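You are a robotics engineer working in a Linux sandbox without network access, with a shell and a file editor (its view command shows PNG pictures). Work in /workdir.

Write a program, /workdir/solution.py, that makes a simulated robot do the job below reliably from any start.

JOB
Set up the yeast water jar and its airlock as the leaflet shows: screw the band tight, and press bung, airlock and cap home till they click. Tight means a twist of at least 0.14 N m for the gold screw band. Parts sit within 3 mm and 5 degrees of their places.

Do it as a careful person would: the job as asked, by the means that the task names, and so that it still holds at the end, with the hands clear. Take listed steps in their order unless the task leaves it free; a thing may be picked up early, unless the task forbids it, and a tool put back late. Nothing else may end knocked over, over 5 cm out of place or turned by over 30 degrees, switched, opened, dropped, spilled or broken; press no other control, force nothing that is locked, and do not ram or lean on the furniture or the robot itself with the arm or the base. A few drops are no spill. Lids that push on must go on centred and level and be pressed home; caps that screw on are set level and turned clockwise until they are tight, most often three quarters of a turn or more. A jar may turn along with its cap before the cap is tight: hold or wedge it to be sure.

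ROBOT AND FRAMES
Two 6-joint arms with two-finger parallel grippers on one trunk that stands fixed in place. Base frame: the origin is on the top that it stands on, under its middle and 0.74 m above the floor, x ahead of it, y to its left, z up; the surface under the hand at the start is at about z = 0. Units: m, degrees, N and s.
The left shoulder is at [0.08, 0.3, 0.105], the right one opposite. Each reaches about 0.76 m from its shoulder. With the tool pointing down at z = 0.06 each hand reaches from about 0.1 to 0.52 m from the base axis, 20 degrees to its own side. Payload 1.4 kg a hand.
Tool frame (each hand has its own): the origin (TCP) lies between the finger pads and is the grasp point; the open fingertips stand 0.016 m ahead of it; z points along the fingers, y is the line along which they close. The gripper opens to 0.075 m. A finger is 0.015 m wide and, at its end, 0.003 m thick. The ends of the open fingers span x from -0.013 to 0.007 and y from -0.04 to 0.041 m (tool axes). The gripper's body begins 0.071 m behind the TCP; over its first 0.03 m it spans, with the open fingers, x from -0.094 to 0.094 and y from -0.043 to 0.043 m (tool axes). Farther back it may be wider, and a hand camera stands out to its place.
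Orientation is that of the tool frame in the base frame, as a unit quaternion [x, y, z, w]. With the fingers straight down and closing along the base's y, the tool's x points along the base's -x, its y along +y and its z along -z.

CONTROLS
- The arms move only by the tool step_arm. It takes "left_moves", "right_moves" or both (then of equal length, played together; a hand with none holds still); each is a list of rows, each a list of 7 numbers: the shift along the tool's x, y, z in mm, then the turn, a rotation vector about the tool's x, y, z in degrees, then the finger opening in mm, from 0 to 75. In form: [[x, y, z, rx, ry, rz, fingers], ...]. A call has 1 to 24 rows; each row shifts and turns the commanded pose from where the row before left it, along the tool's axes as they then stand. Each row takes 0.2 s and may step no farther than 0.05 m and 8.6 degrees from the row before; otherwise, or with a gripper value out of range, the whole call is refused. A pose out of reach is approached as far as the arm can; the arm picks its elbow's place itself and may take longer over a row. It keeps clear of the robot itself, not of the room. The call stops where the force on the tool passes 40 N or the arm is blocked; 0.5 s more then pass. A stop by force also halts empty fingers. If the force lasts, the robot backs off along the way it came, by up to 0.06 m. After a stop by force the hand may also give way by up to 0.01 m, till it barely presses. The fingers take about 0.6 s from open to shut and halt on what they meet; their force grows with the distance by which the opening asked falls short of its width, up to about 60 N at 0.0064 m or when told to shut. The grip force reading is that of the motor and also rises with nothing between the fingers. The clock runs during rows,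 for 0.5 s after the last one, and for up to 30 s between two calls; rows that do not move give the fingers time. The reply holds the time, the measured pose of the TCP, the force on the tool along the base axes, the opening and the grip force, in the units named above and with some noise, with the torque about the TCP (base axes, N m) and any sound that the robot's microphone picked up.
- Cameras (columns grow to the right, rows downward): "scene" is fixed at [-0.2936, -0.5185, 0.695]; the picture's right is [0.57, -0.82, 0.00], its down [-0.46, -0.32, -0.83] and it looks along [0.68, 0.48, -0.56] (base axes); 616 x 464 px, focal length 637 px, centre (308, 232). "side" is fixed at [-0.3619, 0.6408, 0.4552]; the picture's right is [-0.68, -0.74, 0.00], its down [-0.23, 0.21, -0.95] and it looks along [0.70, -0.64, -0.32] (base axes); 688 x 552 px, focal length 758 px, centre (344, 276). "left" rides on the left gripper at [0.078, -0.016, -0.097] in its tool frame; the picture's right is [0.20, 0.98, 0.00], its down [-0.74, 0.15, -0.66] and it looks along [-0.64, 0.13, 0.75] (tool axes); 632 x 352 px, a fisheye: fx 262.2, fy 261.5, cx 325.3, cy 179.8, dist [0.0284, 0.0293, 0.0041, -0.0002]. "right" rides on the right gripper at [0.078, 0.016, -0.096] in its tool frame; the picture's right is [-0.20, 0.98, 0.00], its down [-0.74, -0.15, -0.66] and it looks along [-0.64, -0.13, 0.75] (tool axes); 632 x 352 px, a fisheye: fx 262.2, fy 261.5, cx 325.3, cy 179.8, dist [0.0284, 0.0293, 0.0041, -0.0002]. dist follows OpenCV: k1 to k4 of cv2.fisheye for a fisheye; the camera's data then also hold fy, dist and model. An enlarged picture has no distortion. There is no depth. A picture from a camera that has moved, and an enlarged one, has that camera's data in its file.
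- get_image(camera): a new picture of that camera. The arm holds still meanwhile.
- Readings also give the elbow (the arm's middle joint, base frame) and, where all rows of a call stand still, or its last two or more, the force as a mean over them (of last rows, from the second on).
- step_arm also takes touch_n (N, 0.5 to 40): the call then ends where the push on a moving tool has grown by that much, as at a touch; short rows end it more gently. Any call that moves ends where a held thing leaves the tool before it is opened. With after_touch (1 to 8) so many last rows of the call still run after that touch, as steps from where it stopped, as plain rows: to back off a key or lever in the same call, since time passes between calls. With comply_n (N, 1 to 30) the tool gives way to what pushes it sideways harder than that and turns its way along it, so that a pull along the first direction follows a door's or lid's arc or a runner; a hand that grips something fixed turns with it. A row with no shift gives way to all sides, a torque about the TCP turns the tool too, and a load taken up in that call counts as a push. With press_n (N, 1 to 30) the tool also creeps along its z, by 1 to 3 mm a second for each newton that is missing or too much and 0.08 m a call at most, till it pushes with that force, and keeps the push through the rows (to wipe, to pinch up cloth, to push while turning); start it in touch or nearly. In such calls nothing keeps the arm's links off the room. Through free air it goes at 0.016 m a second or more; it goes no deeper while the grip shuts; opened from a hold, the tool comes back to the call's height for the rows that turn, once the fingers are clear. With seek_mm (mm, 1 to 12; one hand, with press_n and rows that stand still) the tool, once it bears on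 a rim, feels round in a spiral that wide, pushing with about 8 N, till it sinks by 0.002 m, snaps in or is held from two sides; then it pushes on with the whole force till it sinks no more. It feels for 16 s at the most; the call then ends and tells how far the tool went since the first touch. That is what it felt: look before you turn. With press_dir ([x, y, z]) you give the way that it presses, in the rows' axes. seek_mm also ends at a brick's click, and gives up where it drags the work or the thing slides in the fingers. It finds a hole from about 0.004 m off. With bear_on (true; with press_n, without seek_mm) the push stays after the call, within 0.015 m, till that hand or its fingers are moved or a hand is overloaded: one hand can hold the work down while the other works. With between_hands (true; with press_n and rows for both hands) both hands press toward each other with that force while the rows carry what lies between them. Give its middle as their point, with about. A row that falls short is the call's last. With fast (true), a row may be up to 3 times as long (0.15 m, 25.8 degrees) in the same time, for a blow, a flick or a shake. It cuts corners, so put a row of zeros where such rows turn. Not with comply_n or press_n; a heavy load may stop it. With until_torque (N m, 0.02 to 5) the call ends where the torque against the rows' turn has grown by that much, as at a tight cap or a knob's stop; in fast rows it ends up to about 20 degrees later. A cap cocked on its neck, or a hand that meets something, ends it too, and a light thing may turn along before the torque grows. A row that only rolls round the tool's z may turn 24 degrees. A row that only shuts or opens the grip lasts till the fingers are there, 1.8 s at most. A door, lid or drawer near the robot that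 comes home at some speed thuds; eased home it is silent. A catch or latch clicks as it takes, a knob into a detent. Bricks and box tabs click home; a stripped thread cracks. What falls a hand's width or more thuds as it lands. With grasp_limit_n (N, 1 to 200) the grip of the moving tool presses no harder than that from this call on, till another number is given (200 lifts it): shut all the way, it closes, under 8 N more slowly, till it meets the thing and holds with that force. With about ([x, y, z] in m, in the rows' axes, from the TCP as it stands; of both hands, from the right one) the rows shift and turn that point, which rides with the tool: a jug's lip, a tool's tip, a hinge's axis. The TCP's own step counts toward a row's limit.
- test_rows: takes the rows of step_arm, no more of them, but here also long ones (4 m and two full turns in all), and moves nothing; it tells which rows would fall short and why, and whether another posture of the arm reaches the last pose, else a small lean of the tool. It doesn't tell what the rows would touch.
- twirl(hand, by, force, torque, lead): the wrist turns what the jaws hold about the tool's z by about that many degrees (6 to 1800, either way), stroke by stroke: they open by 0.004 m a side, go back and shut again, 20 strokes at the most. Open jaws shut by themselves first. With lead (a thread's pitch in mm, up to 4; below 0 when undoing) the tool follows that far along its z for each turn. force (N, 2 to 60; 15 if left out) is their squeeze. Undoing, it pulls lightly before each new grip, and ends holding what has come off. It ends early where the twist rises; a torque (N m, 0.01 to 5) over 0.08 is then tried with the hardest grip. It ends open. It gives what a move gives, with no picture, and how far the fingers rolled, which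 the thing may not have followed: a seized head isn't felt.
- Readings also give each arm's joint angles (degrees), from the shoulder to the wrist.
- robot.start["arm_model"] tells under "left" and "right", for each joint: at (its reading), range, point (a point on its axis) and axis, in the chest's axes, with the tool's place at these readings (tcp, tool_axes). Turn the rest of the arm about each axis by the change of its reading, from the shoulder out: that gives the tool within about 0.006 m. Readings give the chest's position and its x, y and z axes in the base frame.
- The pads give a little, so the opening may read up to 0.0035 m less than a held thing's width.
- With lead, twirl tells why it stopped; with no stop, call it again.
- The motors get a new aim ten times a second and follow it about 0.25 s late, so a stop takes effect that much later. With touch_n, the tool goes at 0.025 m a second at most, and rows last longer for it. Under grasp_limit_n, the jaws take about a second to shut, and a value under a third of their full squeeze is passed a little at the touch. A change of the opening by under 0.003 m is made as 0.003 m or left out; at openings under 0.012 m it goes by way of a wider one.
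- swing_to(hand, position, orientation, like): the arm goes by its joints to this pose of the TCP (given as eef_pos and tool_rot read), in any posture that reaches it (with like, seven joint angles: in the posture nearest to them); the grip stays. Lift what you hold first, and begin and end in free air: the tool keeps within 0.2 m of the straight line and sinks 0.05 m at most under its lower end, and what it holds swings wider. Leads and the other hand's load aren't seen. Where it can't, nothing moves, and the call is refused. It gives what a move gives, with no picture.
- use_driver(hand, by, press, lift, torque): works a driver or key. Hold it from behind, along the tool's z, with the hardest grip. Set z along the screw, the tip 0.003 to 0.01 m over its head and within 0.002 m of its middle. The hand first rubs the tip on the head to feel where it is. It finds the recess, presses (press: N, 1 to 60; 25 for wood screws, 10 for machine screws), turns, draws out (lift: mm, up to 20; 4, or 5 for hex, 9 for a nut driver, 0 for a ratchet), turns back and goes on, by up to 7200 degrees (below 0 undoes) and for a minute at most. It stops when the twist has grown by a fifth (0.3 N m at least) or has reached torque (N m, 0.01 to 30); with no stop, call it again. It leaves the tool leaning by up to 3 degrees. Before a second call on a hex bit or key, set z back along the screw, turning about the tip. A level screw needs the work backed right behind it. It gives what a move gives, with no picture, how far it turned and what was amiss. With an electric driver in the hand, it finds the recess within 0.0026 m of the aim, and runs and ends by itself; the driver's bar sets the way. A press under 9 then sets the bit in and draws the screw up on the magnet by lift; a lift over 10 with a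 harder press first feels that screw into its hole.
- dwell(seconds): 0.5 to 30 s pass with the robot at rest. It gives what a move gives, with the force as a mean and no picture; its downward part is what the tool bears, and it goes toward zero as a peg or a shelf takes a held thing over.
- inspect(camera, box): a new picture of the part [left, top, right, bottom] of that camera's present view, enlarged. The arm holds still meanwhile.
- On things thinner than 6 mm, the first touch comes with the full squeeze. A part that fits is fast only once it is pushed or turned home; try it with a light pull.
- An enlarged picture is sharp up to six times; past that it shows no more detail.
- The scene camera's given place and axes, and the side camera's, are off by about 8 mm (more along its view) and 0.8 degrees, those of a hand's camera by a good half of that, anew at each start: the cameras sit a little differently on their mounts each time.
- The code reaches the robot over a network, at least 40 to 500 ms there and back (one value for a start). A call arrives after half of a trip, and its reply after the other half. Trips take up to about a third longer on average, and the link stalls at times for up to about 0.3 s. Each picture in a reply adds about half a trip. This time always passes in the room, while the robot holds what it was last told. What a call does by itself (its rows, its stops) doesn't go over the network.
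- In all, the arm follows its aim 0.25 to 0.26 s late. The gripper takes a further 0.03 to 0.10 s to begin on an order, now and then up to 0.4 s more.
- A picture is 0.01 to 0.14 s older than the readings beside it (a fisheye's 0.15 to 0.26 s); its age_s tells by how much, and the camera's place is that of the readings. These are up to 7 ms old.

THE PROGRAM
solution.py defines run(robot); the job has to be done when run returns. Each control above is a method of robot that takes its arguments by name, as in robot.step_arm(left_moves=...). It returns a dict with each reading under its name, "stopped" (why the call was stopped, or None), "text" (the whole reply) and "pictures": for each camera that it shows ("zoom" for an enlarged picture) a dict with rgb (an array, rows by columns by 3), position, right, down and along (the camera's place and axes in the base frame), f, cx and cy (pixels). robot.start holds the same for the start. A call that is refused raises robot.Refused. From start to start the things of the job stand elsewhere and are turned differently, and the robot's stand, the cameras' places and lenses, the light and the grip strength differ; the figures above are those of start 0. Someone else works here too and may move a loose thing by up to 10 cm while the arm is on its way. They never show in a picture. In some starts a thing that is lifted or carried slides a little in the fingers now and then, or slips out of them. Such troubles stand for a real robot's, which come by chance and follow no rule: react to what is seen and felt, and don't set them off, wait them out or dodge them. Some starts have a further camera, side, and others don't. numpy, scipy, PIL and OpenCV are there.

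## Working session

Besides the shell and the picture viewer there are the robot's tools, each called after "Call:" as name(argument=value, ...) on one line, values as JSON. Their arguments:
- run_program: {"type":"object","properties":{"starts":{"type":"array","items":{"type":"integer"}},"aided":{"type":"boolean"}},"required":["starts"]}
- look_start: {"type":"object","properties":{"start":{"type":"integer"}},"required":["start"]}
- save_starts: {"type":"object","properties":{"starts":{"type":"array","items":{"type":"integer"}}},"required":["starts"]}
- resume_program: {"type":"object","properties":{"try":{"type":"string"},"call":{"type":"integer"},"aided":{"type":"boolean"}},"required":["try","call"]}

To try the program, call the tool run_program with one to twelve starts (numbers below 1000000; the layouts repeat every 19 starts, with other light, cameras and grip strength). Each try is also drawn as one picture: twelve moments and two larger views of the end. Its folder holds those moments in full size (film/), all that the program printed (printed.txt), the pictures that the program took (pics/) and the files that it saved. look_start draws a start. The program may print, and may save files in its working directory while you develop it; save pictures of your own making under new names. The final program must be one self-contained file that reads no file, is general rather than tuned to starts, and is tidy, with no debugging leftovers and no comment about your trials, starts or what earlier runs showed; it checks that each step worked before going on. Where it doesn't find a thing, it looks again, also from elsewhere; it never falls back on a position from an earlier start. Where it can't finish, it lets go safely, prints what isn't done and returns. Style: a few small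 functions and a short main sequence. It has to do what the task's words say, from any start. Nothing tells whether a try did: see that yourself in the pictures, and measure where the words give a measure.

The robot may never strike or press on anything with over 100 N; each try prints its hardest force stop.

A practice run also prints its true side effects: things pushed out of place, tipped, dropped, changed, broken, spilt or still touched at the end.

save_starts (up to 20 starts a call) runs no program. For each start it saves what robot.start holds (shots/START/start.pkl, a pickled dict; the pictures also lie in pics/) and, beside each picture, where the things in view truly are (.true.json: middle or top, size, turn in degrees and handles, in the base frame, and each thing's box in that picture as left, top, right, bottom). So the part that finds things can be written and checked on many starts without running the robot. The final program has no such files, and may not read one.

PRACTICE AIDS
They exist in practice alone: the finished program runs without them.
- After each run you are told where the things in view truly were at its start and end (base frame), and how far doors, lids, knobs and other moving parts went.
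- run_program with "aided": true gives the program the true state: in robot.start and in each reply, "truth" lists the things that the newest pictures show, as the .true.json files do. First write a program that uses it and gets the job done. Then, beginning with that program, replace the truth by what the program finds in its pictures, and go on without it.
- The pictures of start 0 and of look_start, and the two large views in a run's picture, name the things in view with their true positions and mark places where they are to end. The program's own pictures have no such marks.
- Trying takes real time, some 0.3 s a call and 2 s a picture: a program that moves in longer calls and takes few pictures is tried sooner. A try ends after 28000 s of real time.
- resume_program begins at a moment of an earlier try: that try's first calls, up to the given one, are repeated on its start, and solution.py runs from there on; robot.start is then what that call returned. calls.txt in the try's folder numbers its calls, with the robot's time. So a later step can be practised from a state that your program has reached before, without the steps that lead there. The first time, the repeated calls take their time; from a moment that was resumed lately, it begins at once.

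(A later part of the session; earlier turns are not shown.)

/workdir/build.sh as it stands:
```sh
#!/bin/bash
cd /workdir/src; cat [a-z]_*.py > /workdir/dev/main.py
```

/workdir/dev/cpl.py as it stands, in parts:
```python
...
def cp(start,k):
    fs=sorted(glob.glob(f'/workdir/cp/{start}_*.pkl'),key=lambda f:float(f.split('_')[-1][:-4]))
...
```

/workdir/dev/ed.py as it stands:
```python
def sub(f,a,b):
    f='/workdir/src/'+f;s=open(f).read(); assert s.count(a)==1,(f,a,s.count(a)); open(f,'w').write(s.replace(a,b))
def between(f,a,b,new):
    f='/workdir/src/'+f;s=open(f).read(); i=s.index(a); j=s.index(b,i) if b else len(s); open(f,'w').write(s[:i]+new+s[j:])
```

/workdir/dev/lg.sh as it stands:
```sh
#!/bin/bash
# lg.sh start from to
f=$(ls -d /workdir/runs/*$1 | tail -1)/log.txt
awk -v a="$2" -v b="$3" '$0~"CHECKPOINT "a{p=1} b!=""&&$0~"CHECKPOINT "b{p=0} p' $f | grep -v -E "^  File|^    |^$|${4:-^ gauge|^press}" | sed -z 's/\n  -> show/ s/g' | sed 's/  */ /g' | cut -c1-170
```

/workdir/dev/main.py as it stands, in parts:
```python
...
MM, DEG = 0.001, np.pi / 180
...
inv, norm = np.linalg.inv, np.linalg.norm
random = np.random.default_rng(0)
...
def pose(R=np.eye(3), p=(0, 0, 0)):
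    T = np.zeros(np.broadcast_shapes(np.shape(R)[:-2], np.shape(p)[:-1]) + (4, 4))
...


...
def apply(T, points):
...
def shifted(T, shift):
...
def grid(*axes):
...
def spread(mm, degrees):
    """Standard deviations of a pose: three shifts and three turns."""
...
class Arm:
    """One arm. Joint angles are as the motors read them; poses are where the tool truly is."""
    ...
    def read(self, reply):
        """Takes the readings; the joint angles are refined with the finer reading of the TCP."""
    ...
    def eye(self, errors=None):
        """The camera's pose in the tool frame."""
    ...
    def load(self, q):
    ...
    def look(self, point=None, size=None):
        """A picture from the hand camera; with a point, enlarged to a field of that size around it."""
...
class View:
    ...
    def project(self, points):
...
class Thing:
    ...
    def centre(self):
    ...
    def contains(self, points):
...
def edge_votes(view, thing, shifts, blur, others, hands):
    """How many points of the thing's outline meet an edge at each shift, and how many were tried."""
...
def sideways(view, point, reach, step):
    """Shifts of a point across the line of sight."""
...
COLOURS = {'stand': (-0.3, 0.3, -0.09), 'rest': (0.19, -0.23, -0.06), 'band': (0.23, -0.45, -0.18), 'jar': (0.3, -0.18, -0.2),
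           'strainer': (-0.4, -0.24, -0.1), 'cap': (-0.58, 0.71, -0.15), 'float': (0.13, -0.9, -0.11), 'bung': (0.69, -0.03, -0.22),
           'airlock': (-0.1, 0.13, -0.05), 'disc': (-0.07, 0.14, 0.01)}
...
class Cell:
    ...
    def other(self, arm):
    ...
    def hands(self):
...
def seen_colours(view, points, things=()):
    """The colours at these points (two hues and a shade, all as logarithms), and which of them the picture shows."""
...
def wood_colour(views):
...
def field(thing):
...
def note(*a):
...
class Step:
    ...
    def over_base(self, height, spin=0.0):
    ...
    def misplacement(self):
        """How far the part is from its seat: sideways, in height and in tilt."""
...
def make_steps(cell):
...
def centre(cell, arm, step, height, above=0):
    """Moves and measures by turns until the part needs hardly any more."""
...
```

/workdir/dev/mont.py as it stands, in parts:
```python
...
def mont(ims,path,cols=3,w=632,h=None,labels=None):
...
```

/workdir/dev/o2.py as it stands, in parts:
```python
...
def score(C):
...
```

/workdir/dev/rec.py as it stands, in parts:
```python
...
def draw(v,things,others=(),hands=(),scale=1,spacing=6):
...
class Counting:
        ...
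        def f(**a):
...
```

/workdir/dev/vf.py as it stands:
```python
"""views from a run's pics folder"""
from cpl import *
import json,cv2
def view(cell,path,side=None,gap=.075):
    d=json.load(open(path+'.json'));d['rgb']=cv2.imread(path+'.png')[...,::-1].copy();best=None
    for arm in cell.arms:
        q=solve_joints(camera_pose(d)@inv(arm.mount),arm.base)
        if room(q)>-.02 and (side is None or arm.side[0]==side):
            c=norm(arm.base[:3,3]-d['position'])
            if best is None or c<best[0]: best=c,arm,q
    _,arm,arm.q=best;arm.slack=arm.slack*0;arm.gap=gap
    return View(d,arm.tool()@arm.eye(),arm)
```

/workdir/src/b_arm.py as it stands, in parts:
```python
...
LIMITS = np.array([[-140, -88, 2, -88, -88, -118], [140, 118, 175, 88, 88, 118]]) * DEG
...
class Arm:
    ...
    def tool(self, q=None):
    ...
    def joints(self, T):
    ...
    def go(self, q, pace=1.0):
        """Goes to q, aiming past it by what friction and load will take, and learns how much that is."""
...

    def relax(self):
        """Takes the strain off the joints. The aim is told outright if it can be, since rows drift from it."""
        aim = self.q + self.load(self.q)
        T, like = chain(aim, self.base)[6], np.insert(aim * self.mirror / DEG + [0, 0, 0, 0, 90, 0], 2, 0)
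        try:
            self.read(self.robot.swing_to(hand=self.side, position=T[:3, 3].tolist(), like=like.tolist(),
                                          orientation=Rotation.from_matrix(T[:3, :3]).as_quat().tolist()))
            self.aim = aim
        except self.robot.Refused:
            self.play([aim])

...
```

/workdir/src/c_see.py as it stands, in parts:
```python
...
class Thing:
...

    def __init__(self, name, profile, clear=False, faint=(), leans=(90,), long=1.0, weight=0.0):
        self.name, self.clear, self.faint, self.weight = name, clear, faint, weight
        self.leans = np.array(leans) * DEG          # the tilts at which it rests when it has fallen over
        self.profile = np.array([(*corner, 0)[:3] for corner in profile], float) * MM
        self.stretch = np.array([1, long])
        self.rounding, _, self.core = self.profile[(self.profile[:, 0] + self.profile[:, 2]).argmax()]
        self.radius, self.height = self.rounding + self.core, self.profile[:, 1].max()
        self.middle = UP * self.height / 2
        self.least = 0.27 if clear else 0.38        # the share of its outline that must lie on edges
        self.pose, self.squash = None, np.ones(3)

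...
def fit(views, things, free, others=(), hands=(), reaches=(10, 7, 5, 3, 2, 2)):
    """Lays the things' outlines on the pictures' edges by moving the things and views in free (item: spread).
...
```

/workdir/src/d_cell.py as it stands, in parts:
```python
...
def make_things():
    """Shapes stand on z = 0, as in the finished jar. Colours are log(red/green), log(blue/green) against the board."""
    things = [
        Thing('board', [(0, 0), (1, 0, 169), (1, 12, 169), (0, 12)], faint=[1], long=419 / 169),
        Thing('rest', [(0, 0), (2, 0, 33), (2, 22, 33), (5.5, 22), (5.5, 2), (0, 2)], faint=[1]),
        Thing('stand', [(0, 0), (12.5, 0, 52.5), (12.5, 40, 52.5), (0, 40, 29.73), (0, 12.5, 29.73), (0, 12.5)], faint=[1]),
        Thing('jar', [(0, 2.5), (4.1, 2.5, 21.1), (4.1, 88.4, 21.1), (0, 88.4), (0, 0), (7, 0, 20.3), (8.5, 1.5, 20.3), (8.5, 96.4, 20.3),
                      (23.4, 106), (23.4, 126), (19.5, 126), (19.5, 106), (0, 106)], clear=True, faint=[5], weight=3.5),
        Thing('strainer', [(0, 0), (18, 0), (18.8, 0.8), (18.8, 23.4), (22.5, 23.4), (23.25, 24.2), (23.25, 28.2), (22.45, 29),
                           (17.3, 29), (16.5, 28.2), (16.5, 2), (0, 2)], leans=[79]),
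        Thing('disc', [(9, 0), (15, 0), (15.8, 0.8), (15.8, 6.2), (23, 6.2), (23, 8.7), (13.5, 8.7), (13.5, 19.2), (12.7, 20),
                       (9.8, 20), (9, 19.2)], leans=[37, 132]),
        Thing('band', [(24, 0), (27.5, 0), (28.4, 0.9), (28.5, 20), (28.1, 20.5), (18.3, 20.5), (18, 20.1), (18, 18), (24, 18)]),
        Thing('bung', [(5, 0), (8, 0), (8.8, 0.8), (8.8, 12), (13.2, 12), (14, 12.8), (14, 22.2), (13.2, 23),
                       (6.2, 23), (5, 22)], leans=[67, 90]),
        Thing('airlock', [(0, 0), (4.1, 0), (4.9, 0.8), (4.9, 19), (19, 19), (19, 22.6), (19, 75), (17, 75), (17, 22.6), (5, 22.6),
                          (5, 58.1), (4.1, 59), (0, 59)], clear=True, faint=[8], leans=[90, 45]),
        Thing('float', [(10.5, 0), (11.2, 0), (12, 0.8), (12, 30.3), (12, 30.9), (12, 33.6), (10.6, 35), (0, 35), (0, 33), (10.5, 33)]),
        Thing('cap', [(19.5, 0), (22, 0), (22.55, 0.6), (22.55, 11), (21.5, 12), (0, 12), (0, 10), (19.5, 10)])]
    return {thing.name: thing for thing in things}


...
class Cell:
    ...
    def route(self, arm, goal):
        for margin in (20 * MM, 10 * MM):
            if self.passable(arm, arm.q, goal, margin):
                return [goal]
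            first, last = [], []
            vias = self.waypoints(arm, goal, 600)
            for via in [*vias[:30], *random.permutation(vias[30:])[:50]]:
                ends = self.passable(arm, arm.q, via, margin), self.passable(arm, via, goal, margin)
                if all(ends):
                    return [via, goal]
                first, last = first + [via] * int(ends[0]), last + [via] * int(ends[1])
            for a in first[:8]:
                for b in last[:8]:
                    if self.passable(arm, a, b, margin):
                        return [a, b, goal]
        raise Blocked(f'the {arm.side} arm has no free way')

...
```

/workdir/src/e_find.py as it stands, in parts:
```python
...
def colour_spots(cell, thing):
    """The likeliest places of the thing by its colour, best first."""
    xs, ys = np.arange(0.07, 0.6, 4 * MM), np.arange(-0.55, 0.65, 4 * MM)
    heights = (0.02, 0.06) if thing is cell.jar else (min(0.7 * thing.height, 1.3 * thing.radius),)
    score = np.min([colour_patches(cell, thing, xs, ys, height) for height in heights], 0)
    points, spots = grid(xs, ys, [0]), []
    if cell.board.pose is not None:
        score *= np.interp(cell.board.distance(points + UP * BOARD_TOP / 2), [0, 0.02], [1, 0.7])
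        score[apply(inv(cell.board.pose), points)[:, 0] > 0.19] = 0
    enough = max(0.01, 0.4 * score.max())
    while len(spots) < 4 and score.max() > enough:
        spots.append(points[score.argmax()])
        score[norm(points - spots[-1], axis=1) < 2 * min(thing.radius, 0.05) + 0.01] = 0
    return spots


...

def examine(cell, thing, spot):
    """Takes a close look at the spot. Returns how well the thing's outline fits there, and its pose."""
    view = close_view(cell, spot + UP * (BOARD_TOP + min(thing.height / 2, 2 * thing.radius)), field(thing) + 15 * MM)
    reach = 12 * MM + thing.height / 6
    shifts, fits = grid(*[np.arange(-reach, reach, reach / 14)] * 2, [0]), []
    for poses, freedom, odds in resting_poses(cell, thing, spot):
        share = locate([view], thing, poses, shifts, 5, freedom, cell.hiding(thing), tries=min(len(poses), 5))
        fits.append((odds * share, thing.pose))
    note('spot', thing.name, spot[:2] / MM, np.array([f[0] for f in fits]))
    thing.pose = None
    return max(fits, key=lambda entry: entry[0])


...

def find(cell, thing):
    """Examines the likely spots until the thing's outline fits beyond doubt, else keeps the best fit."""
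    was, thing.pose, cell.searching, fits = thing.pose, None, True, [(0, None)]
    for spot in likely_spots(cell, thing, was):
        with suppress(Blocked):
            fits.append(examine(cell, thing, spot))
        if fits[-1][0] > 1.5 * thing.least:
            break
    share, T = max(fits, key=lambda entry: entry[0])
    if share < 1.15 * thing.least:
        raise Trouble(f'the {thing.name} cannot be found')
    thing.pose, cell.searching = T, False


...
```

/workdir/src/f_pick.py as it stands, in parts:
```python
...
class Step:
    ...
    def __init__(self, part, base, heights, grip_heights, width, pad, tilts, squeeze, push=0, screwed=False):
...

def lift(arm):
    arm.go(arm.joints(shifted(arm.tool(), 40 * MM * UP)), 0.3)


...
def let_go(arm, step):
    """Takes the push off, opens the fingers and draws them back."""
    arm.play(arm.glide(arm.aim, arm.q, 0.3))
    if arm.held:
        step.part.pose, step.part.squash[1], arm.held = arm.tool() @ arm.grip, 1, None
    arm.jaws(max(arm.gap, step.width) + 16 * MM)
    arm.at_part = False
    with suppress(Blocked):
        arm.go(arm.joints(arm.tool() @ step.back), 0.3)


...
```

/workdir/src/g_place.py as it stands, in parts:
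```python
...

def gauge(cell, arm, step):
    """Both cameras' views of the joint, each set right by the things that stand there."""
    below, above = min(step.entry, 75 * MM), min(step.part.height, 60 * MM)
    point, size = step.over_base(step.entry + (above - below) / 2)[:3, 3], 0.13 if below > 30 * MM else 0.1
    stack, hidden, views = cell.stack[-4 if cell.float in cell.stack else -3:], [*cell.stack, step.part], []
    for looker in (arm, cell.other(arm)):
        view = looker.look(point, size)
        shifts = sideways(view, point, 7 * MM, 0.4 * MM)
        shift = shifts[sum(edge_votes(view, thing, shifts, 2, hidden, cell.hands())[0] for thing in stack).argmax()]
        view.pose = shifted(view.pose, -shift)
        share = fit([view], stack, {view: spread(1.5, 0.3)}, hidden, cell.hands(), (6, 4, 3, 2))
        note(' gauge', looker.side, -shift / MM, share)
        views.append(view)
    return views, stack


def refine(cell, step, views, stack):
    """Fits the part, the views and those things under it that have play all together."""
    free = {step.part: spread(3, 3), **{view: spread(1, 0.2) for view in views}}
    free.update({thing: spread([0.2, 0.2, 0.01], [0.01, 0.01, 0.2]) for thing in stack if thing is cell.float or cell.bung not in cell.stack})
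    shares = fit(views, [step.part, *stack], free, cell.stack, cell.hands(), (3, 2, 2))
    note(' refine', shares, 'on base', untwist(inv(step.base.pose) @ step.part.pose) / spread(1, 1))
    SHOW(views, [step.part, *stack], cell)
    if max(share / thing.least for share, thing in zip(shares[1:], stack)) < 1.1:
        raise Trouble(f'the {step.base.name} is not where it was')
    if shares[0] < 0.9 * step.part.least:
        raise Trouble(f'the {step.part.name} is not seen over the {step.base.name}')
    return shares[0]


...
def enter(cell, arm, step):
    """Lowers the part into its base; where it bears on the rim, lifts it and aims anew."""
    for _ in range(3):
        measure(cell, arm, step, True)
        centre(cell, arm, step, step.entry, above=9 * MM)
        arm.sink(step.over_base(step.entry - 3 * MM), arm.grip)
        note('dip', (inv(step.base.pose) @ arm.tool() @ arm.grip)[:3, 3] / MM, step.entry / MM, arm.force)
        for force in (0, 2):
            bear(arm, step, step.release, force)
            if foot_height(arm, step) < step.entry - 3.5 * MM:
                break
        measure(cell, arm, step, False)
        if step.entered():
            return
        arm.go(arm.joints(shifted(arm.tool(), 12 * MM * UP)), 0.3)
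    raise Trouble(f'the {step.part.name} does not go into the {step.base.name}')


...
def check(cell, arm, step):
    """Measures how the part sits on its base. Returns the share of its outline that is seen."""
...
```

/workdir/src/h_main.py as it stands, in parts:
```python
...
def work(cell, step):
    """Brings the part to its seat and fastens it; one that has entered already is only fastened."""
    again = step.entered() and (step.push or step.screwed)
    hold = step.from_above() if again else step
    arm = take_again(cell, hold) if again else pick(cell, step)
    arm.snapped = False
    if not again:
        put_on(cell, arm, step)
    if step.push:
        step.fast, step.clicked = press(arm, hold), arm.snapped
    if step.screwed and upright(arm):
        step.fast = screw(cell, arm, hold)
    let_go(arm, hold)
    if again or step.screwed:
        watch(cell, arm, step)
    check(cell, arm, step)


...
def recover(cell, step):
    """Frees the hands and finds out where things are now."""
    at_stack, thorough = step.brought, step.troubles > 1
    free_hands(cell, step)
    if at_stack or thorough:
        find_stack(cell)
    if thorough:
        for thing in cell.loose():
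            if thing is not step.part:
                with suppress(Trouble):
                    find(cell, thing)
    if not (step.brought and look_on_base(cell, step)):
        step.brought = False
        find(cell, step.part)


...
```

```bash
cd /workdir; cat > dev/drift.py <<'EOF'
import sys,glob,re,numpy as np
for d in sorted(glob.glob(f'/workdir/runs/{sys.argv[1]}_*')):
    out=[];ref=None;cur=None
    for l in open(d+'/log.txt'):
        w=l.split()
        if l.startswith('check'): cur=w[1];out.append('| '+cur[:4]+':')
        elif l.startswith(('CHECK','spot')): cur=None
        elif cur and 'truth' in l:
            p=np.array(re.findall(r'-?\d+\.?\d*',l)[:2],float)
            if w[1]=='stand': ref=p
            elif ref is not None and (w[1] in('disc','airlock','float') ): out.append('%s(%d,%d)'%(w[1][0],*(p-ref)))
    print(d[-3:],' '.join(out[2:]))
EOF
python3 dev/drift.py 032
```

```text
152 | disc: d(1,-1) | band: d(0,0) | bung: d(1,-1) | airl: a(1,0) | airl: a(0,0) | floa: a(0,0) f(1,-1) | cap: a(1,-1) f(2,-2)
153 | disc: d(1,0) | band: d(0,0) | bung: d(2,-1) | airl: a(1,0) | floa: a(1,0) f(2,1) | cap: a(1,0) f(2,1)
156 | disc: d(1,1) | band: d(0,1) | bung: d(1,2) | airl: a(2,2) | airl: a(0,-1) | floa: a(0,-1) f(2,1) | cap: a(2,1) f(3,3)
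160 | disc: d(2,0) | band: d(0,0)
161 | disc: d(0,-1) | band: d(1,-1) | bung: d(1,-1) | airl: a(2,0) | airl: a(0,0) | floa: a(0,0) f(1,-1) | cap: a(2,-1) f(4,-2)
162 | disc: d(2,-2) | band: d(0,-1) | bung: d(1,-1) | airl: a(2,-1) | airl: a(1,-1) | floa: a(2,0) f(1,-1) | cap: a(2,0) f(1,-1)
163 | disc: d(1,1) | band: d(0,1) | bung: d(1,1) | airl: a(1,1) | floa: a(1,1) f(2,0) | cap: a(1,1) f(3,1)
164 | disc: d(1,1) | band: d(1,0) | bung: d(2,-1) | airl: a(2,0) | floa: a(2,0) f(3,1) | cap: a(2,-1) f(3,-1)
165 | disc: d(1,0) | band: d(1,1) | bung: d(2,0) | airl: a(1,0) | floa: a(1,0) f(1,0) | cap: a(2,1) f(2,1)
167 | disc: d(1,-1) | band: d(0,0) | bung: d(1,-1) | airl: a(1,0) | floa: a(1,0) f(1,0) | cap: a(1,1) f(1,1)
168 | disc: d(1,-1) | band: d(0,-1) | bung: d(1,-1) | airl: a(1,1) | airl: a(0,1) | floa: a(0,1) f(1,1) | cap: a(1,0) f(2,0)
170 | disc: d(1,-1) | band: d(0,0) | bung: d(1,-2) | airl: a(1,-1) | airl: a(0,-1) | floa: a(0,-1) f(0,0) | cap: a(1,-2) f(1,-1)
```

```bash
cd /workdir; cat runs/032_start161/pics/926_zoom.json | tr -d ' \n'; echo; ls runs/032_start161/pics/*.png | sed 's/.*\///' | sort -n | tail -30 | tr '\n' ' '; grep CHECK runs/032_start161/log.txt; grep -n inspect runs/032_start161/calls.txt | tail -12 | cut -c1-150; ls cp | grep ^161
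```

```text
{"position":[0.1948,0.1855,0.2841],"right":[0.4898,0.8621,-0.13],"down":[0.2896,-0.0203,0.957],"along":[0.8223,-0.5064,-0.2597],"f":563.7,"cx":322.9,"cy":504.1,"age_s":0.192}
734_zoom.png 741_zoom.png 776_zoom.png 778_zoom.png 785_zoom.png 804_zoom.png 807_zoom.png 812_zoom.png 814_zoom.png 821_zoom.png 823_zoom.png 833_zoom.png 835_zoom.png 844_zoom.png 846_zoom.png 855_zoom.png 857_zoom.png 866_zoom.png 868_zoom.png 874_zoom.png 876_zoom.png 883_zoom.png 908_zoom.png 910_zoom.png 915_zoom.png 917_zoom.png 926_zoom.png 928_zoom.png 942_zoom.png 944_zoom.png CHECKPOINT jar call 109 t 262.1
CHECKPOINT strainer call 185 t 364.6
CHECKPOINT disc call 245 t 444.8
CHECKPOINT band call 302 t 531.2
CHECKPOINT bung call 525 t 805.5
CHECKPOINT airlock call 600 t 915.0
CHECKPOINT float call 724 t 1094.8
CHECKPOINT cap call 820 t 1218.4
811:811 1207.4 s inspect
817:817 1214.6 s inspect
819:819 1216.1 s inspect
826:826 1231.9 s inspect
850:850 1267.2 s inspect
852:852 1269.0 s inspect
857:857 1278.5 s inspect
859:859 1280.1 s inspect
868:868 1289.5 s inspect
870:870 1291.2 s inspect
884:884 1312.0 s inspect
886:886 1313.7 s inspect
161_1094.80.pkl
161_1218.40.pkl
161_262.10.pkl
161_364.60.pkl
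161_444.80.pkl
161_531.20.pkl
161_805.50.pkl
161_915.00.pkl
```

```bash
cd /workdir; cat > dev/e3.py <<'EOF'
import sys,glob;sys.path.insert(0,'/workdir/dev')
from rec import *
from main import *
def colour_share(view, thing):
    points = apply(thing.pose, thing.middle + random.uniform(-1, 1, (3000, 3)) * [thing.radius, thing.radius, thing.height / 2])
    colours, seen = seen_colours(view, points[thing.contains(points)])
    hue = np.array(COLOURS[thing.name][:2])
    d=norm((colours[seen] - view.arm.wood)[:, :2] - hue, axis=1)/(0.05+0.25*norm(hue))
    return np.percentile(d,[30,50]) if len(d) else np.array([9,9])
R={k:[] for k in COLOURS}
for d in sorted(glob.glob('/workdir/runs/032_*')+glob.glob('/workdir/runs/027_*')):
    cell,V,D=load(d)
    for a in cell.arms: a.wood=wood_colour([v for v in V if v.arm is a and v.fisheye is not None][:4])
    Z=[v for v in V if v.fisheye is None]
    for n in COLOURS:
        t=cell.things[n]
        if t.pose is None: continue
        c=[v for v in Z if norm(v.project(t.centre())/v.size-.5)<.2]
        if c:
            v=min(c,key=lambda v:abs(v.size[0]/v.f[0]*norm(v.pose[:3,3]-t.centre())-field(t)-.015)) if n!='stand' else c[-1]
            R[n].append(colour_share(v,t))
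np.set_printoptions(precision=1)
for n,r in R.items(): print(n,np.array(r)[:,0],'\n   ',np.array(r)[:,1])
EOF
python3 dev/e3.py
```

```text
stand [0.1 0.4 0.3 0.1 0.2 0.2 0.2 0.1 0.1 0.1 0.2 0.2 0.1 0.1 0.3 0.3 0.1 0.3 0.1 0.1 0.2 0.1 0.2 0.1] 
    [0.1 0.4 0.4 0.3 0.3 0.2 0.2 0.4 0.1 0.3 0.2 0.3 0.1 0.2 0.4 0.4 0.2 0.3 0.1 0.2 0.2 0.2 0.2 0.1]
rest [0.5 0.3 0.3 0.3 0.4 0.3 0.3 0.5 0.4 0.5 0.2 0.4 0.3 0.6 0.4 0.6 0.2 0.3 0.4 0.4 0.3 0.3 0.4 0.5] 
    [0.6 0.5 0.5 0.5 0.7 0.5 0.4 0.8 0.5 0.6 0.3 0.6 0.4 0.8 0.6 0.8 0.3 0.5 0.5 0.6 0.4 0.5 0.7 0.7]
band [0.3 1.2 0.6 0.8 0.8 0.8 0.8 0.5 0.5 0.4 0.7 1.1 0.6 0.5 0.6 0.9 0.7 1.1 0.6 0.8 1.  0.5 0.6 0.6] 
    [0.4 1.4 0.8 1.  0.9 0.9 1.  0.6 0.6 0.5 0.9 1.2 0.7 0.6 0.7 1.  0.8 1.2 0.7 0.9 1.2 0.6 0.7 0.7]
jar [1.1 0.9 1.  1.5 0.8 1.  0.8 0.8 0.7 1.3 1.1 1.1 1.4 1.1 1.5 1.2 1.2 0.8 1.1 1.5 1.1 1.3 1.  1.5] 
    [1.5 1.2 1.3 1.9 1.3 1.4 1.2 1.5 1.5 1.8 1.4 1.6 1.7 1.4 1.8 1.5 1.9 1.3 1.6 1.7 1.4 1.7 1.5 1.9]
strainer [0.7 0.5 0.5 0.5 0.9 0.6 0.3 0.8 0.6 0.7 0.6 0.3 0.8 0.8 0.6 0.7 0.7 0.7 0.5 0.8 0.6 0.8 0.7 0.6] 
    [0.9 0.7 0.9 0.7 1.  0.7 0.6 0.9 0.7 0.8 0.7 0.7 0.9 0.9 0.7 0.8 0.8 0.8 0.7 0.9 0.7 0.9 0.8 0.8]
cap [0.1 0.2 0.2 0.2 0.1 0.3 0.2 0.4 0.7 0.2 0.3 0.3 0.1 0.2 0.3 0.1 0.2 0.1 0.5 0.2 0.1 0.1 0.1 0.2] 
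    [0.1 0.2 0.3 0.3 0.1 0.4 0.3 0.5 0.7 0.4 0.4 0.4 0.1 0.3 0.4 0.1 0.2 0.2 0.5 0.3 0.1 0.1 0.1 0.2]
float [0.2 0.5 0.4 0.3 0.4 0.3 0.3 0.2 0.2 0.2 0.2 0.5 0.6 0.4 0.2 0.3 0.3 0.5 0.5 0.3 0.3 0.2 0.4 0.3] 
    [0.3 0.6 0.5 0.4 0.6 0.4 0.4 0.3 0.3 0.2 0.3 0.6 0.7 0.5 0.3 0.4 0.4 0.6 0.5 0.3 0.4 0.3 0.6 0.4]
bung [0.1 0.4 0.3 0.3 0.6 0.3 0.3 0.1 0.3 0.2 0.2 0.4 0.1 0.4 0.4 0.3 0.3 0.4 0.2 0.4 0.2 0.2 0.3 0.4] 
    [0.2 0.5 0.4 0.4 0.7 0.3 0.3 0.2 0.3 0.3 0.3 0.5 0.2 0.5 0.4 0.3 0.3 0.5 0.3 0.5 0.3 0.2 0.3 0.4]
airlock [0.3 0.6 0.8 0.5 0.5 0.3 0.4 0.5 0.4 0.5 0.6 0.4 0.4 0.5 0.5 0.5 0.5 0.4 0.6 0.4 0.3 0.3 0.6 0.5] 
    [0.6 0.9 1.  0.9 1.  0.5 0.6 0.9 0.7 0.9 1.1 0.5 0.6 0.8 0.7 0.9 0.7 0.5 0.8 0.6 0.5 0.6 1.  0.8]
disc [0.2 0.3 0.4 0.4 0.3 0.2 0.3 0.2 0.3 0.2 0.3 0.4 3.8 0.2 0.2 0.4 0.2 0.3 0.3 0.3 0.3 0.4 0.3 0.4] 
    [0.3 0.4 0.4 0.5 0.4 0.3 0.4 0.5 0.5 0.3 0.4 0.4 3.9 0.4 0.4 0.5 0.4 0.5 0.3 0.4 0.4 0.4 0.5 0.5]
```

```bash
cd /workdir/dev; python3 - <<'EOF'
from ed import *
sub('b_arm.py','''    def relax(self):''','''    def withdraw(self, T):
        """Goes slowly to the pose; the wrist gives way where it meets its limits."""
        q = self.joints(T)
        self.go(np.r_[q[:3], np.clip(q, LIMITS[0] + 2 * DEG, LIMITS[1] - 2 * DEG)[3:]], 0.3)

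    def relax(self):''')
sub('f_pick.py','''def lift(arm):
    arm.go(arm.joints(shifted(arm.tool(), 40 * MM * UP)), 0.3)''','''def lift(arm, height=40 * MM):
    with suppress(Blocked):
        arm.withdraw(shifted(arm.tool(), height * UP))''')
sub('f_pick.py','''        arm.go(arm.joints(arm.tool() @ step.back), 0.3)''','''        arm.withdraw(arm.tool() @ step.back)''')
sub('g_place.py','''        arm.go(arm.joints(shifted(arm.tool(), 12 * MM * UP)), 0.3)''','''        lift(arm, 12 * MM)''')
sub('d_cell.py','for margin in (20 * MM, 10 * MM):','for margin in (20 * MM, 10 * MM, 3 * MM):')
sub('e_find.py','''        score[apply(inv(cell.board.pose), points)[:, 0] > 0.19] = 0
''','''        score *= np.interp(apply(inv(cell.board.pose), points)[:, 0], [0.14, 0.16, 0.19, 0.2], [1, 0.4, 0.4, 0])    # the leaflet
''')
sub('e_find.py','''def examine(cell, thing, spot):''','''def hue_odds(view, thing):
    """Less than one if the picture lacks the thing's hue where it is taken to be."""
    points = apply(thing.pose, thing.middle + random.uniform(-1, 1, (3000, 3)) * [thing.radius, thing.radius, thing.height / 2])
    (colours, seen), hue = seen_colours(view, points[thing.contains(points)]), COLOURS[thing.name][:2]
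    misfits = norm((colours[seen] - view.arm.wood)[:, :2] - hue, axis=1) / (0.05 + 0.25 * norm(hue))
    return 1 if thing.clear else np.interp(np.percentile([*misfits, 9], 30), [1.2, 2.2], [1, 0.6])


def examine(cell, thing, spot):''')
sub('e_find.py','reach = 12 * MM + thing.height / 6','reach = 12 * MM + max(thing.height / 6, thing.core / 2)')
sub('e_find.py','fits.append((odds * share, thing.pose))','fits.append((odds * hue_odds(view, thing) * share, thing.pose))')
sub('e_find.py','''def find(cell, thing):
    """Examines the likely spots until the thing's outline fits beyond doubt, else keeps the best fit."""''','''def find(cell, thing, doubt=0):
    """Examines the likely spots until the thing's outline fits well, the more so the more doubt there is; else keeps the best fit."""''')
sub('e_find.py','if fits[-1][0] > 1.5 * thing.least:','if fits[-1][0] > (1.45 + 0.1 * doubt) * thing.least:')
sub('h_main.py','find(cell, step.part)','find(cell, step.part, step.troubles // 2)')
sub('c_see.py','''    def __init__(self, name, profile, clear=False, faint=(), leans=(90,), long=1.0, weight=0.0):
        self.name, self.clear, self.faint, self.weight = name, clear, faint, weight
''','''    def __init__(self, name, profile, least=0.38, clear=False, faint=(), leans=(90,), long=1.0, weight=0.0):
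        self.name, self.clear, self.faint, self.weight = name, clear, faint, weight
        self.least = least                          # the share of its outline that must lie on edges
''')
sub('c_see.py','''        self.least = 0.27 if clear else 0.38        # the share of its outline that must lie on edges
''','')
sub('d_cell.py','(0, 12.5)], faint=[1]),','(0, 12.5)], 0.48, faint=[1]),')
sub('d_cell.py','(0, 106)], clear=True','(0, 106)], 0.27, clear=True')
sub('d_cell.py','(0, 59)], clear=True','(0, 59)], 0.27, clear=True')
EOF
cd ..; for d in runs/032_*; do grep -E "^ refine" $d/log.txt | awk 'NF<=0{next} {s=$0; sub(/.*refine \[/,"",s); sub(/\].*/,"",s); n=split(s,a," "); if(n==2) printf "%s ",a[2]}'; echo; done | cut -c1-100; grep -h -E "^ gauge" runs/032_start161/log.txt | tail -22
```

```text
0.7 0.71 0.71 0.72 0.72 0.68 
0.77 0.73 0.71 0.72 0.72 
0.69 0.72 0.72 0.7 
0.72 0.69 0.73 0.69 
0.67 0.67 0.67 0.68 0.73 0.65 
0.73 0.73 0.75 0.77 
0.68 0.63 0.65 0.71 0.68 
0.76 0.71 0.76 0.76 0.78 
0.74 0.77 0.72 0.75 
0.68 0.67 0.67 0.68 0.63 
0.69 0.63 0.65 0.72 
0.68 0.69 0.7 0.75 0.71 
 gauge left [1.07 0.56 1.22] [0.38 0.43 0.49]
 gauge right [ 1.04 -0.21  0.94] [0.65 0.32 0.27]
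 gauge left [0.89 0.21 1.22] [0.4  0.43 0.46]
 gauge right [ 1.04 -0.21  0.94] [0.64 0.26 0.27]
 gauge left [ 0.55 -0.06  1.3 ] [0.48 0.27 0.46]
 gauge right [ 1.1  -0.09  1.32] [0.65 0.31 0.28]
 gauge left [0.42 0.01 0.93] [0.69 0.19 0.45]
 gauge right [ 1.1  -0.09  1.32] [0.68 0.29 0.31]
 gauge left [ 0.55 -0.06  1.3 ] [0.5  0.31 0.46]
 gauge right [ 1.45 -0.3   1.32] [0.66 0.24 0.27]
 gauge left [0.74 0.3  1.3 ] [0.58 0.24 0.43]
 gauge right [ 1.45 -0.3   1.32] [0.64 0.24 0.26]
 gauge left [0.37 0.48 0.18] [0.52 0.26 0.37]
 gauge right [ 1.45 -0.3   1.32] [0.63 0.22 0.33]
 gauge left [0.65 0.77 0.16] [0.64 0.3  0.41 0.32]
 gauge right [ 0.6  -0.19  0.57] [0.64 0.17 0.26 0.22]
 gauge left [ 0.24  0.56 -0.17] [0.61 0.3  0.37 0.29]
 gauge right [ 0.6  -0.19  0.57] [0.59 0.2  0.23 0.22]
 gauge left [ 0.25  0.56 -0.17] [0.61 0.58 0.48 0.35]
 gauge right [-0.39  0.49  0.57] [0.68 0.4  0.4  0.25]
 gauge left [-0.12  1.31 -1.11] [0.62 0.5  0.5  0.44]
 gauge right [-0.39  0.49  0.57] [0.67 0.35 0.37 0.26]
```

```bash
cd /workdir; dev/lg.sh 156 float cap "^ gauge|^pregrasp|^sunk|^gripped"; n=$(dev/lg.sh 156 float cap | grep -o "s[0-9][0-9]$" | tail -1 | tr -d s); cp runs/032_start156/show$n.jpg /tmp/m.jpg
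```

```text
CHECKPOINT float call 733 t 1281.9
plan float 4.24 left 40.0 50.0 31.0 0 s33
 rough 0.69 0.69
 refine [0.69 0.4 0.26 0.48] on base [ 1.93 -0.9 87.67 0.68 0.66 -95.95] s34
 measure [-0.05 2.02 -0.22 -0.24 0.43 -0.07] 23.6
 refine [0.77 0.49 0.16 0.42] on base [ -0.74 2.84 84.27 -1.49 0.07 -96.24] s35
 measure [ 0.51 -1.76 0.57 -0.5 0.22 -0.13] 23.6
 rough 0.66 0.67
 refine [0.67 0.39 0.28 0.48] on base [ 2.48 3.03 82.4 -0.61 -1.01 -96.43] s36
 measure [-0.25 1.79 -1.26 0.67 -0.16 -0.01] 23.6
 refine [0.65 0.39 0.31 0.47] on base [ 0.5 2.57 83.05 -1.21 -0.64 -96.63] s37
 measure [-0.23 0.16 -0.3 0.01 0.04 -0.12] 23.6
dip [ 0.12 -0.81 71.55] 75.0 [-0.2 1.6 -0.8]
bear 0 53.0 [-0.08 1.12 51.83 -0.08 0.2 0. ] [ 1.7 -1.3 1.2] 23.6 4.73 False
 refine [0.73 0.52 0.18 0.4 ] on base [ -1.99 -1.53 54.85 -0.57 -0.33 -95.91] s38
 measure [ 0.29 -2.76 1.88 -0.11 -0.39 0.53] 23.6
 refine [0.78 0.55 0.23 0.43] on base [ 0.83 -1.11 52.75 -0.92 -1.38 -96.63] s39
 measure [ 1.1 0.21 -0.4 -0.11 -1.38 -1.09] 23.6
 rough 0.64 0.64
 refine [0.64 0.58 0.19 0.35] on base [ 0.32 -0.71 52.9 -0.97 -0.76 -96.58] s40
 measure [ 0.61 0.17 -0.66 -0.12 0.34 -0.07] 23.6
 refine [0.76 0.54 0.22 0.42] on base [ 0.24 0.99 53.58 -1.24 -0.97 -96.85] s41
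 measure [-0.37 -0.12 0.16 0.01 -0.32 -0.25] 23.5
 refine [0.64 0.54 0.2 0.42] on base [ 0.17 -0.16 27.81 -0.22 0.44 -96.76] s42
check float [0.24 1.81 0.43] True True
 truth bung [329. 1. 169.] 0 believed [325.56 -5.72 169.42] 0.02
 truth airlock [329. 1. 198.] 0 believed [325.55 -5.73 199.42] 0.02
 truth float [331. 3. 206.] 0 believed [325.91 -5.65 207.23] 0.41
```

View /tmp/m.jpg

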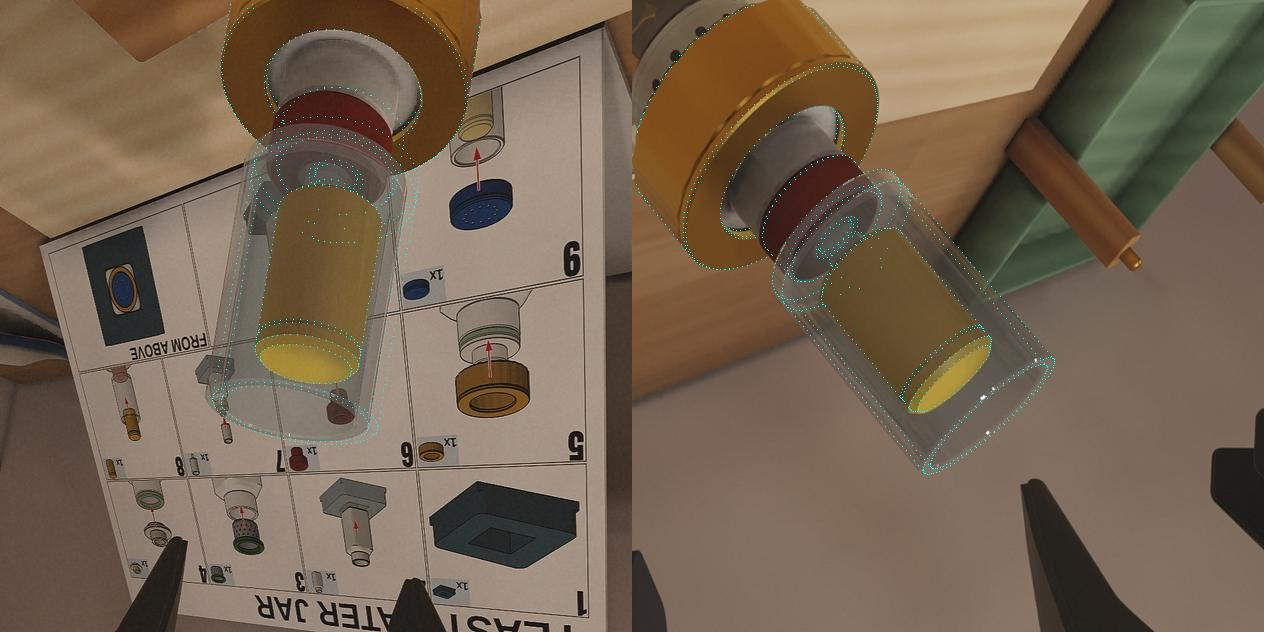

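```bash
cd /workdir/dev; python3 - <<'EOF'
from ed import *
between('g_place.py','def gauge(','def refine(','''def centre_lid(cell, shift=0):
    """The disc has play under the band. Takes it to be this far from the middle, with all that is on it."""
    shift = shift + (cell.band.pose - cell.disc.pose)[:3, 3] * [1, 1, 0]
    for thing in cell.stack[3:]:
        if thing is not cell.band:
            thing.pose = shifted(thing.pose, shift)


def gauge(cell, arm, step):
    """Both cameras' views of the joint, each set right by the things that stand there."""
    below, above = min(step.entry, 75 * MM), min(step.part.height, 60 * MM)
    point, size = step.over_base(step.entry + (above - below) / 2)[:3, 3], 0.13 if below > 30 * MM else 0.1
    lidded, hidden, views = cell.band in cell.stack, [*cell.stack, step.part], []
    firm, stack = ([cell.band], cell.stack[3:]) if lidded else [cell.stack[-3:]] * 2
    votes = lambda view, things, shifts: sum(edge_votes(view, thing, shifts, 2, hidden, cell.hands())[0] for thing in things)
    for looker in (arm, cell.other(arm)):
        view = looker.look(point, size)
        shifts = sideways(view, point, 7 * MM, 0.4 * MM)
        view.pose = shifted(view.pose, -shifts[votes(view, firm, shifts).argmax()])
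        share = fit([view], firm, {view: spread(1.5, 0.3)}, hidden, cell.hands(), (6, 4, 3, 2))
        note(' gauge', looker.side, (view.pose - looker.tool() @ looker.eye())[:3, 3] / MM, share)
        views.append(view)
    if lidded:
        centre_lid(cell)
        shifts, riders = grid(*[np.arange(-3, 3.1, 0.25)] * 2, [0]) * MM, set(stack) - {cell.band, cell.float}
        centre_lid(cell, shifts[sum(votes(view, riders, shifts) for view in views).argmax()])
        note(' slide', (cell.disc.pose - cell.band.pose)[:2, 3] / MM)
    return views, stack


''')
sub('g_place.py','''    free.update({thing: spread([0.2, 0.2, 0.01], [0.01, 0.01, 0.2]) for thing in stack if thing is cell.float or cell.bung not in cell.stack})
''','''    free.update({thing: spread([0.2, 0.2, 0.01], [0.01, 0.01, 0.2]) for thing in stack if cell.bung not in stack})
    free.update({thing: spread([1, 1, 0.01], 0.01) for thing in stack if thing is cell.float})
''')
sub('h_main.py','''    if step.push:
''','''    if step.push:
        centre_lid(cell)
''')
EOF
cd ..; ./build.sh; cat > dev/e4.py <<'EOF'
"""replays the checks of a batch"""
from vf import *
import re,rec
main.SHOW=lambda *a:0
out=[];main.note=lambda *a:out.append(a)
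for d in sorted(glob.glob('/workdir/runs/032_*')):
    s=int(d[-3:]);log=open(d+'/log.txt').read()
    cps=[(m[0],int(m[1])) for m in re.findall(r'CHECKPOINT (\w+) call (\d+)',log)]+[('end',10**6)]
    calls=[int(l.split()[0]) for l in open(d+'/calls.txt') if 'inspect' in l]
    pics=sorted([f[:-4] for f in glob.glob(d+'/pics/*_zoom.png')],key=lambda f:int(f.split('/')[-1].split('_')[0]))
    assert len(calls)==len(pics)
    print(s,end=' ')
    for k in range(4,len(cps)-1 if s!=160 else 0):
        cell=cp(s,k);step=make_steps(cell)[k];n=np.searchsorted(calls,cps[k+1][1]+1)
        sec=log[log.index('CHECKPOINT '+cps[k][0]):(log+'CHECKPOINT end').index('CHECKPOINT '+cps[k+1][0])]
        sides=re.findall(r' gauge (\w+)',sec)[-2:];arm=cell.arms[sides[0]=='right']
        V={sd:view(cell,p,sd[0],.075 if sd!=sides[0] else min(.075,step.width+.016)) for sd,p in zip(sides,pics[n-2:n])}
        Arm.look=lambda a,*x:V[a.side]
        step.part.pose=step.over_base(step.seat);out.clear()
        try: check(cell,arm,step)
        except Trouble as e: print(e)
        T={l.split()[1]:np.array(re.findall(r'-?\d+\.?\d*',l)[:2],float) for l in log[:log.index(sec)+len(sec)].splitlines() if 'truth' in l}
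        f=lambda v:'(%.1f,%.1f)'%tuple(v)
        top=cell.things[['disc','bung','airlock','airlock'][k-4]]
        print(step.part.name[:3],f((top.pose-cell.band.pose)[:2,3]*1e3),'T(%d,%d)'%tuple(T[top.name]-T['band']),'p%.1f'%(step.misplacement()[0]*1e3),end=' ')
        if k>5: print('f',f((cell.float.pose-top.pose)[:2,3]*1e3),'T(%d,%d)'%tuple(T['float']-T['airlock']),end=' ')
        print('|',end=' ')
    print()
EOF
cd dev; python3 e4.py
```

```text
152 bun (1.1,-1.3) T(1,-1) p0.8 | air (0.2,-0.3) T(0,0) p0.5 | flo (0.2,-0.3) T(0,0) p0.1 f (0.1,0.0) T(1,-1) | cap (1.5,-1.3) T(1,-1) p0.2 f (-1.0,0.3) T(1,-1) | 
153 bun (1.3,-0.4) T(2,-1) p0.6 | air (0.8,0.8) T(0,0) p0.2 | flo (0.8,1.0) T(0,0) p1.0 f (-0.1,-1.0) T(1,1) | cap (1.0,0.0) T(0,0) p0.4 f (0.5,1.1) T(1,1) | 
156 bun (0.9,1.5) T(1,2) p0.4 | air (-0.0,-1.0) T(0,-1) p0.6 | flo (-0.0,-1.3) T(0,-1) p2.6 f (1.5,2.1) T(2,2) | cap (1.5,0.7) T(2,1) p0.2 f (0.2,0.4) T(1,2) | 
160 
161 bun (1.3,-0.9) T(1,-1) p0.7 | air (-0.2,0.0) T(0,0) p0.2 | flo (0.0,0.0) T(0,0) p0.8 f (0.8,-0.0) T(1,-1) | cap (1.5,-1.0) T(2,-1) p0.2 f (-0.2,0.7) T(2,-1) | 
162 bun (1.1,-1.1) T(0,-1) p0.7 | air (1.0,-0.5) T(1,-1) p0.2 | flo (1.3,0.2) T(2,0) p0.9 f (-0.8,-0.4) T(-1,-1) | cap (2.0,-0.0) T(2,0) p0.3 f (-0.7,-0.3) T(-1,-1) | 
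163 bun (1.2,1.0) T(1,1) p0.5 | air (1.3,0.7) T(2,1) p0.1 | flo (1.5,0.5) T(1,1) p0.9 f (0.7,-0.5) T(1,-1) | cap (1.5,0.7) T(1,1) p0.1 f (1.1,-0.4) T(2,0) | 
164 bun (1.4,-0.6) T(1,-1) p0.6 | air (1.0,0.5) T(1,0) p0.3 | flo (1.5,0.7) T(1,0) p0.7 f (0.4,0.6) T(1,1) | cap (1.5,-0.8) T(1,-1) p0.9 f (1.0,0.9) T(1,0) | 
165 bun (1.5,-0.2) T(1,0) p0.7 | air (0.7,0.5) T(0,1) p0.2 | flo (1.0,0.3) T(0,0) p0.6 f (-0.6,0.1) T(0,0) | cap (1.7,0.8) T(1,1) p0.3 f (0.8,-0.4) T(0,0) | 
167 bun (1.9,-2.6) T(1,-1) p2.6 | air (0.5,0.3) T(1,0) p0.6 | flo (0.8,0.0) T(1,0) p0.8 f (-0.4,0.7) T(0,0) | cap (1.5,0.8) T(1,1) p0.2 f (0.6,0.9) T(0,0) | 
168 bun (1.2,-0.7) T(1,-1) p0.5 | air (0.2,1.0) T(0,1) p1.8 | flo (1.0,3.0) T(0,1) p0.6 f (0.1,-0.5) T(1,0) | cap (1.5,0.5) T(1,0) p0.2 f (-1.5,0.9) T(1,0) | 
170 bun (1.1,-1.2) T(1,-2) p0.6 | air (0.0,-0.2) T(0,-1) p1.6 | flo (1.3,1.0) T(0,-1) p1.1 f (-0.4,1.0) T(0,1) | cap (0.5,-1.5) T(1,-2) p0.2 f (-0.5,1.1) T(0,1) | 
```

```bash
cd /workdir/dev; python3 - <<'EOF'
s=open('e4.py').read()
s=s.replace("    print(s,end=' ')","    if sys.argv[1:] and not any(a.startswith(str(s)) for a in sys.argv[1:]): continue\n    print(s,end=' ')")
s=s.replace("        print('|',end=' ')","        print('|',end=' ')\n        if f'{s}:{k}' in sys.argv: ims+=[rec.draw(v,[*cell.stack[3:],step.part],cell.stack,cell.hands()) for v in V.values()];print(out)")
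s=s.replace("out=[];","out=[];ims=[];")
s+="if ims:\n    from mont import mont;mont(ims,'/tmp/m.png',cols=2,w=560,h=500)\n"
open('e4.py','w').write(s)
EOF
python3 e4.py 167:4 168:6 170:6 | cut -c1-900
```

```text
167 bun (1.9,-2.6) T(1,-1) p2.6 | [(' gauge', 'left', array([1.83, 0.19, 0.38]), array([0.64])), (' gauge', 'right', array([ 0.9 , -0.2 , -0.03]), array([0.78])), (' slide', array([ 2. , -2.5])), (' refine', array([0.55, 0.25, 0.71]), 'on base', array([-2.61, -0.  ,  8.41, -0.27,  1.78, -0.09])), ('check', 'bung', array([2.61, 0.41, 1.81]), False, np.False_)]
air (0.5,0.3) T(1,0) p0.6 | flo (0.5,-0.2) T(1,0) p0.8 f (-0.2,0.8) T(0,0) | cap (1.5,0.8) T(1,1) p0.2 f (0.6,0.9) T(0,0) | 
168 bun (1.2,-0.7) T(1,-1) p0.5 | air (0.2,1.0) T(0,1) p0.4 | flo (0.7,3.0) T(0,1) p0.7 f (0.2,-0.6) T(1,0) | [(' gauge', 'left', array([ 2.41,  3.45, -1.67]), array([0.64])), (' gauge', 'right', array([-0.41,  1.  ,  0.07]), array([0.69])), (' slide', array([0.75, 3.  ])), (' refine', array([0.37, 0.44, 0.62, 0.25, 0.3 ]), 'on base', array([ 0.5 , -0.42, 26.87,  0.96, -0.03, -0.01])), ('check', 'float', array([0.65, 0.87, 0.96]), True, np.True_)]
cap (1.5,0.5) T(1,0) p0.2 f (-1.5,0.9) T(1,0) | 
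170 bun (1.1,-1.2) T(1,-2) p0.6 | air (0.0,-0.2) T(0,-1) p0.4 | flo (1.3,1.0) T(0,-1) p1.1 f (-0.4,1.0) T(0,1) | [(' gauge', 'left', array([0.95, 1.21, 0.15]), array([0.79])), (' gauge', 'right', array([-1.66,  0.46, -0.46]), array([0.69])), (' slide', array([1.25, 1.  ])), (' refine', array([0.42, 0.65, 0.75, 0.37, 0.37]), 'on base', array([-1.02,  0.3 , 26.86,  0.91,  0.61,  0.  ])), ('check', 'float', array([1.06, 0.86, 1.1 ]), True, np.True_)]
cap (0.8,-1.2) T(1,-2) p0.2 f (-0.7,0.9) T(0,1) | 
```

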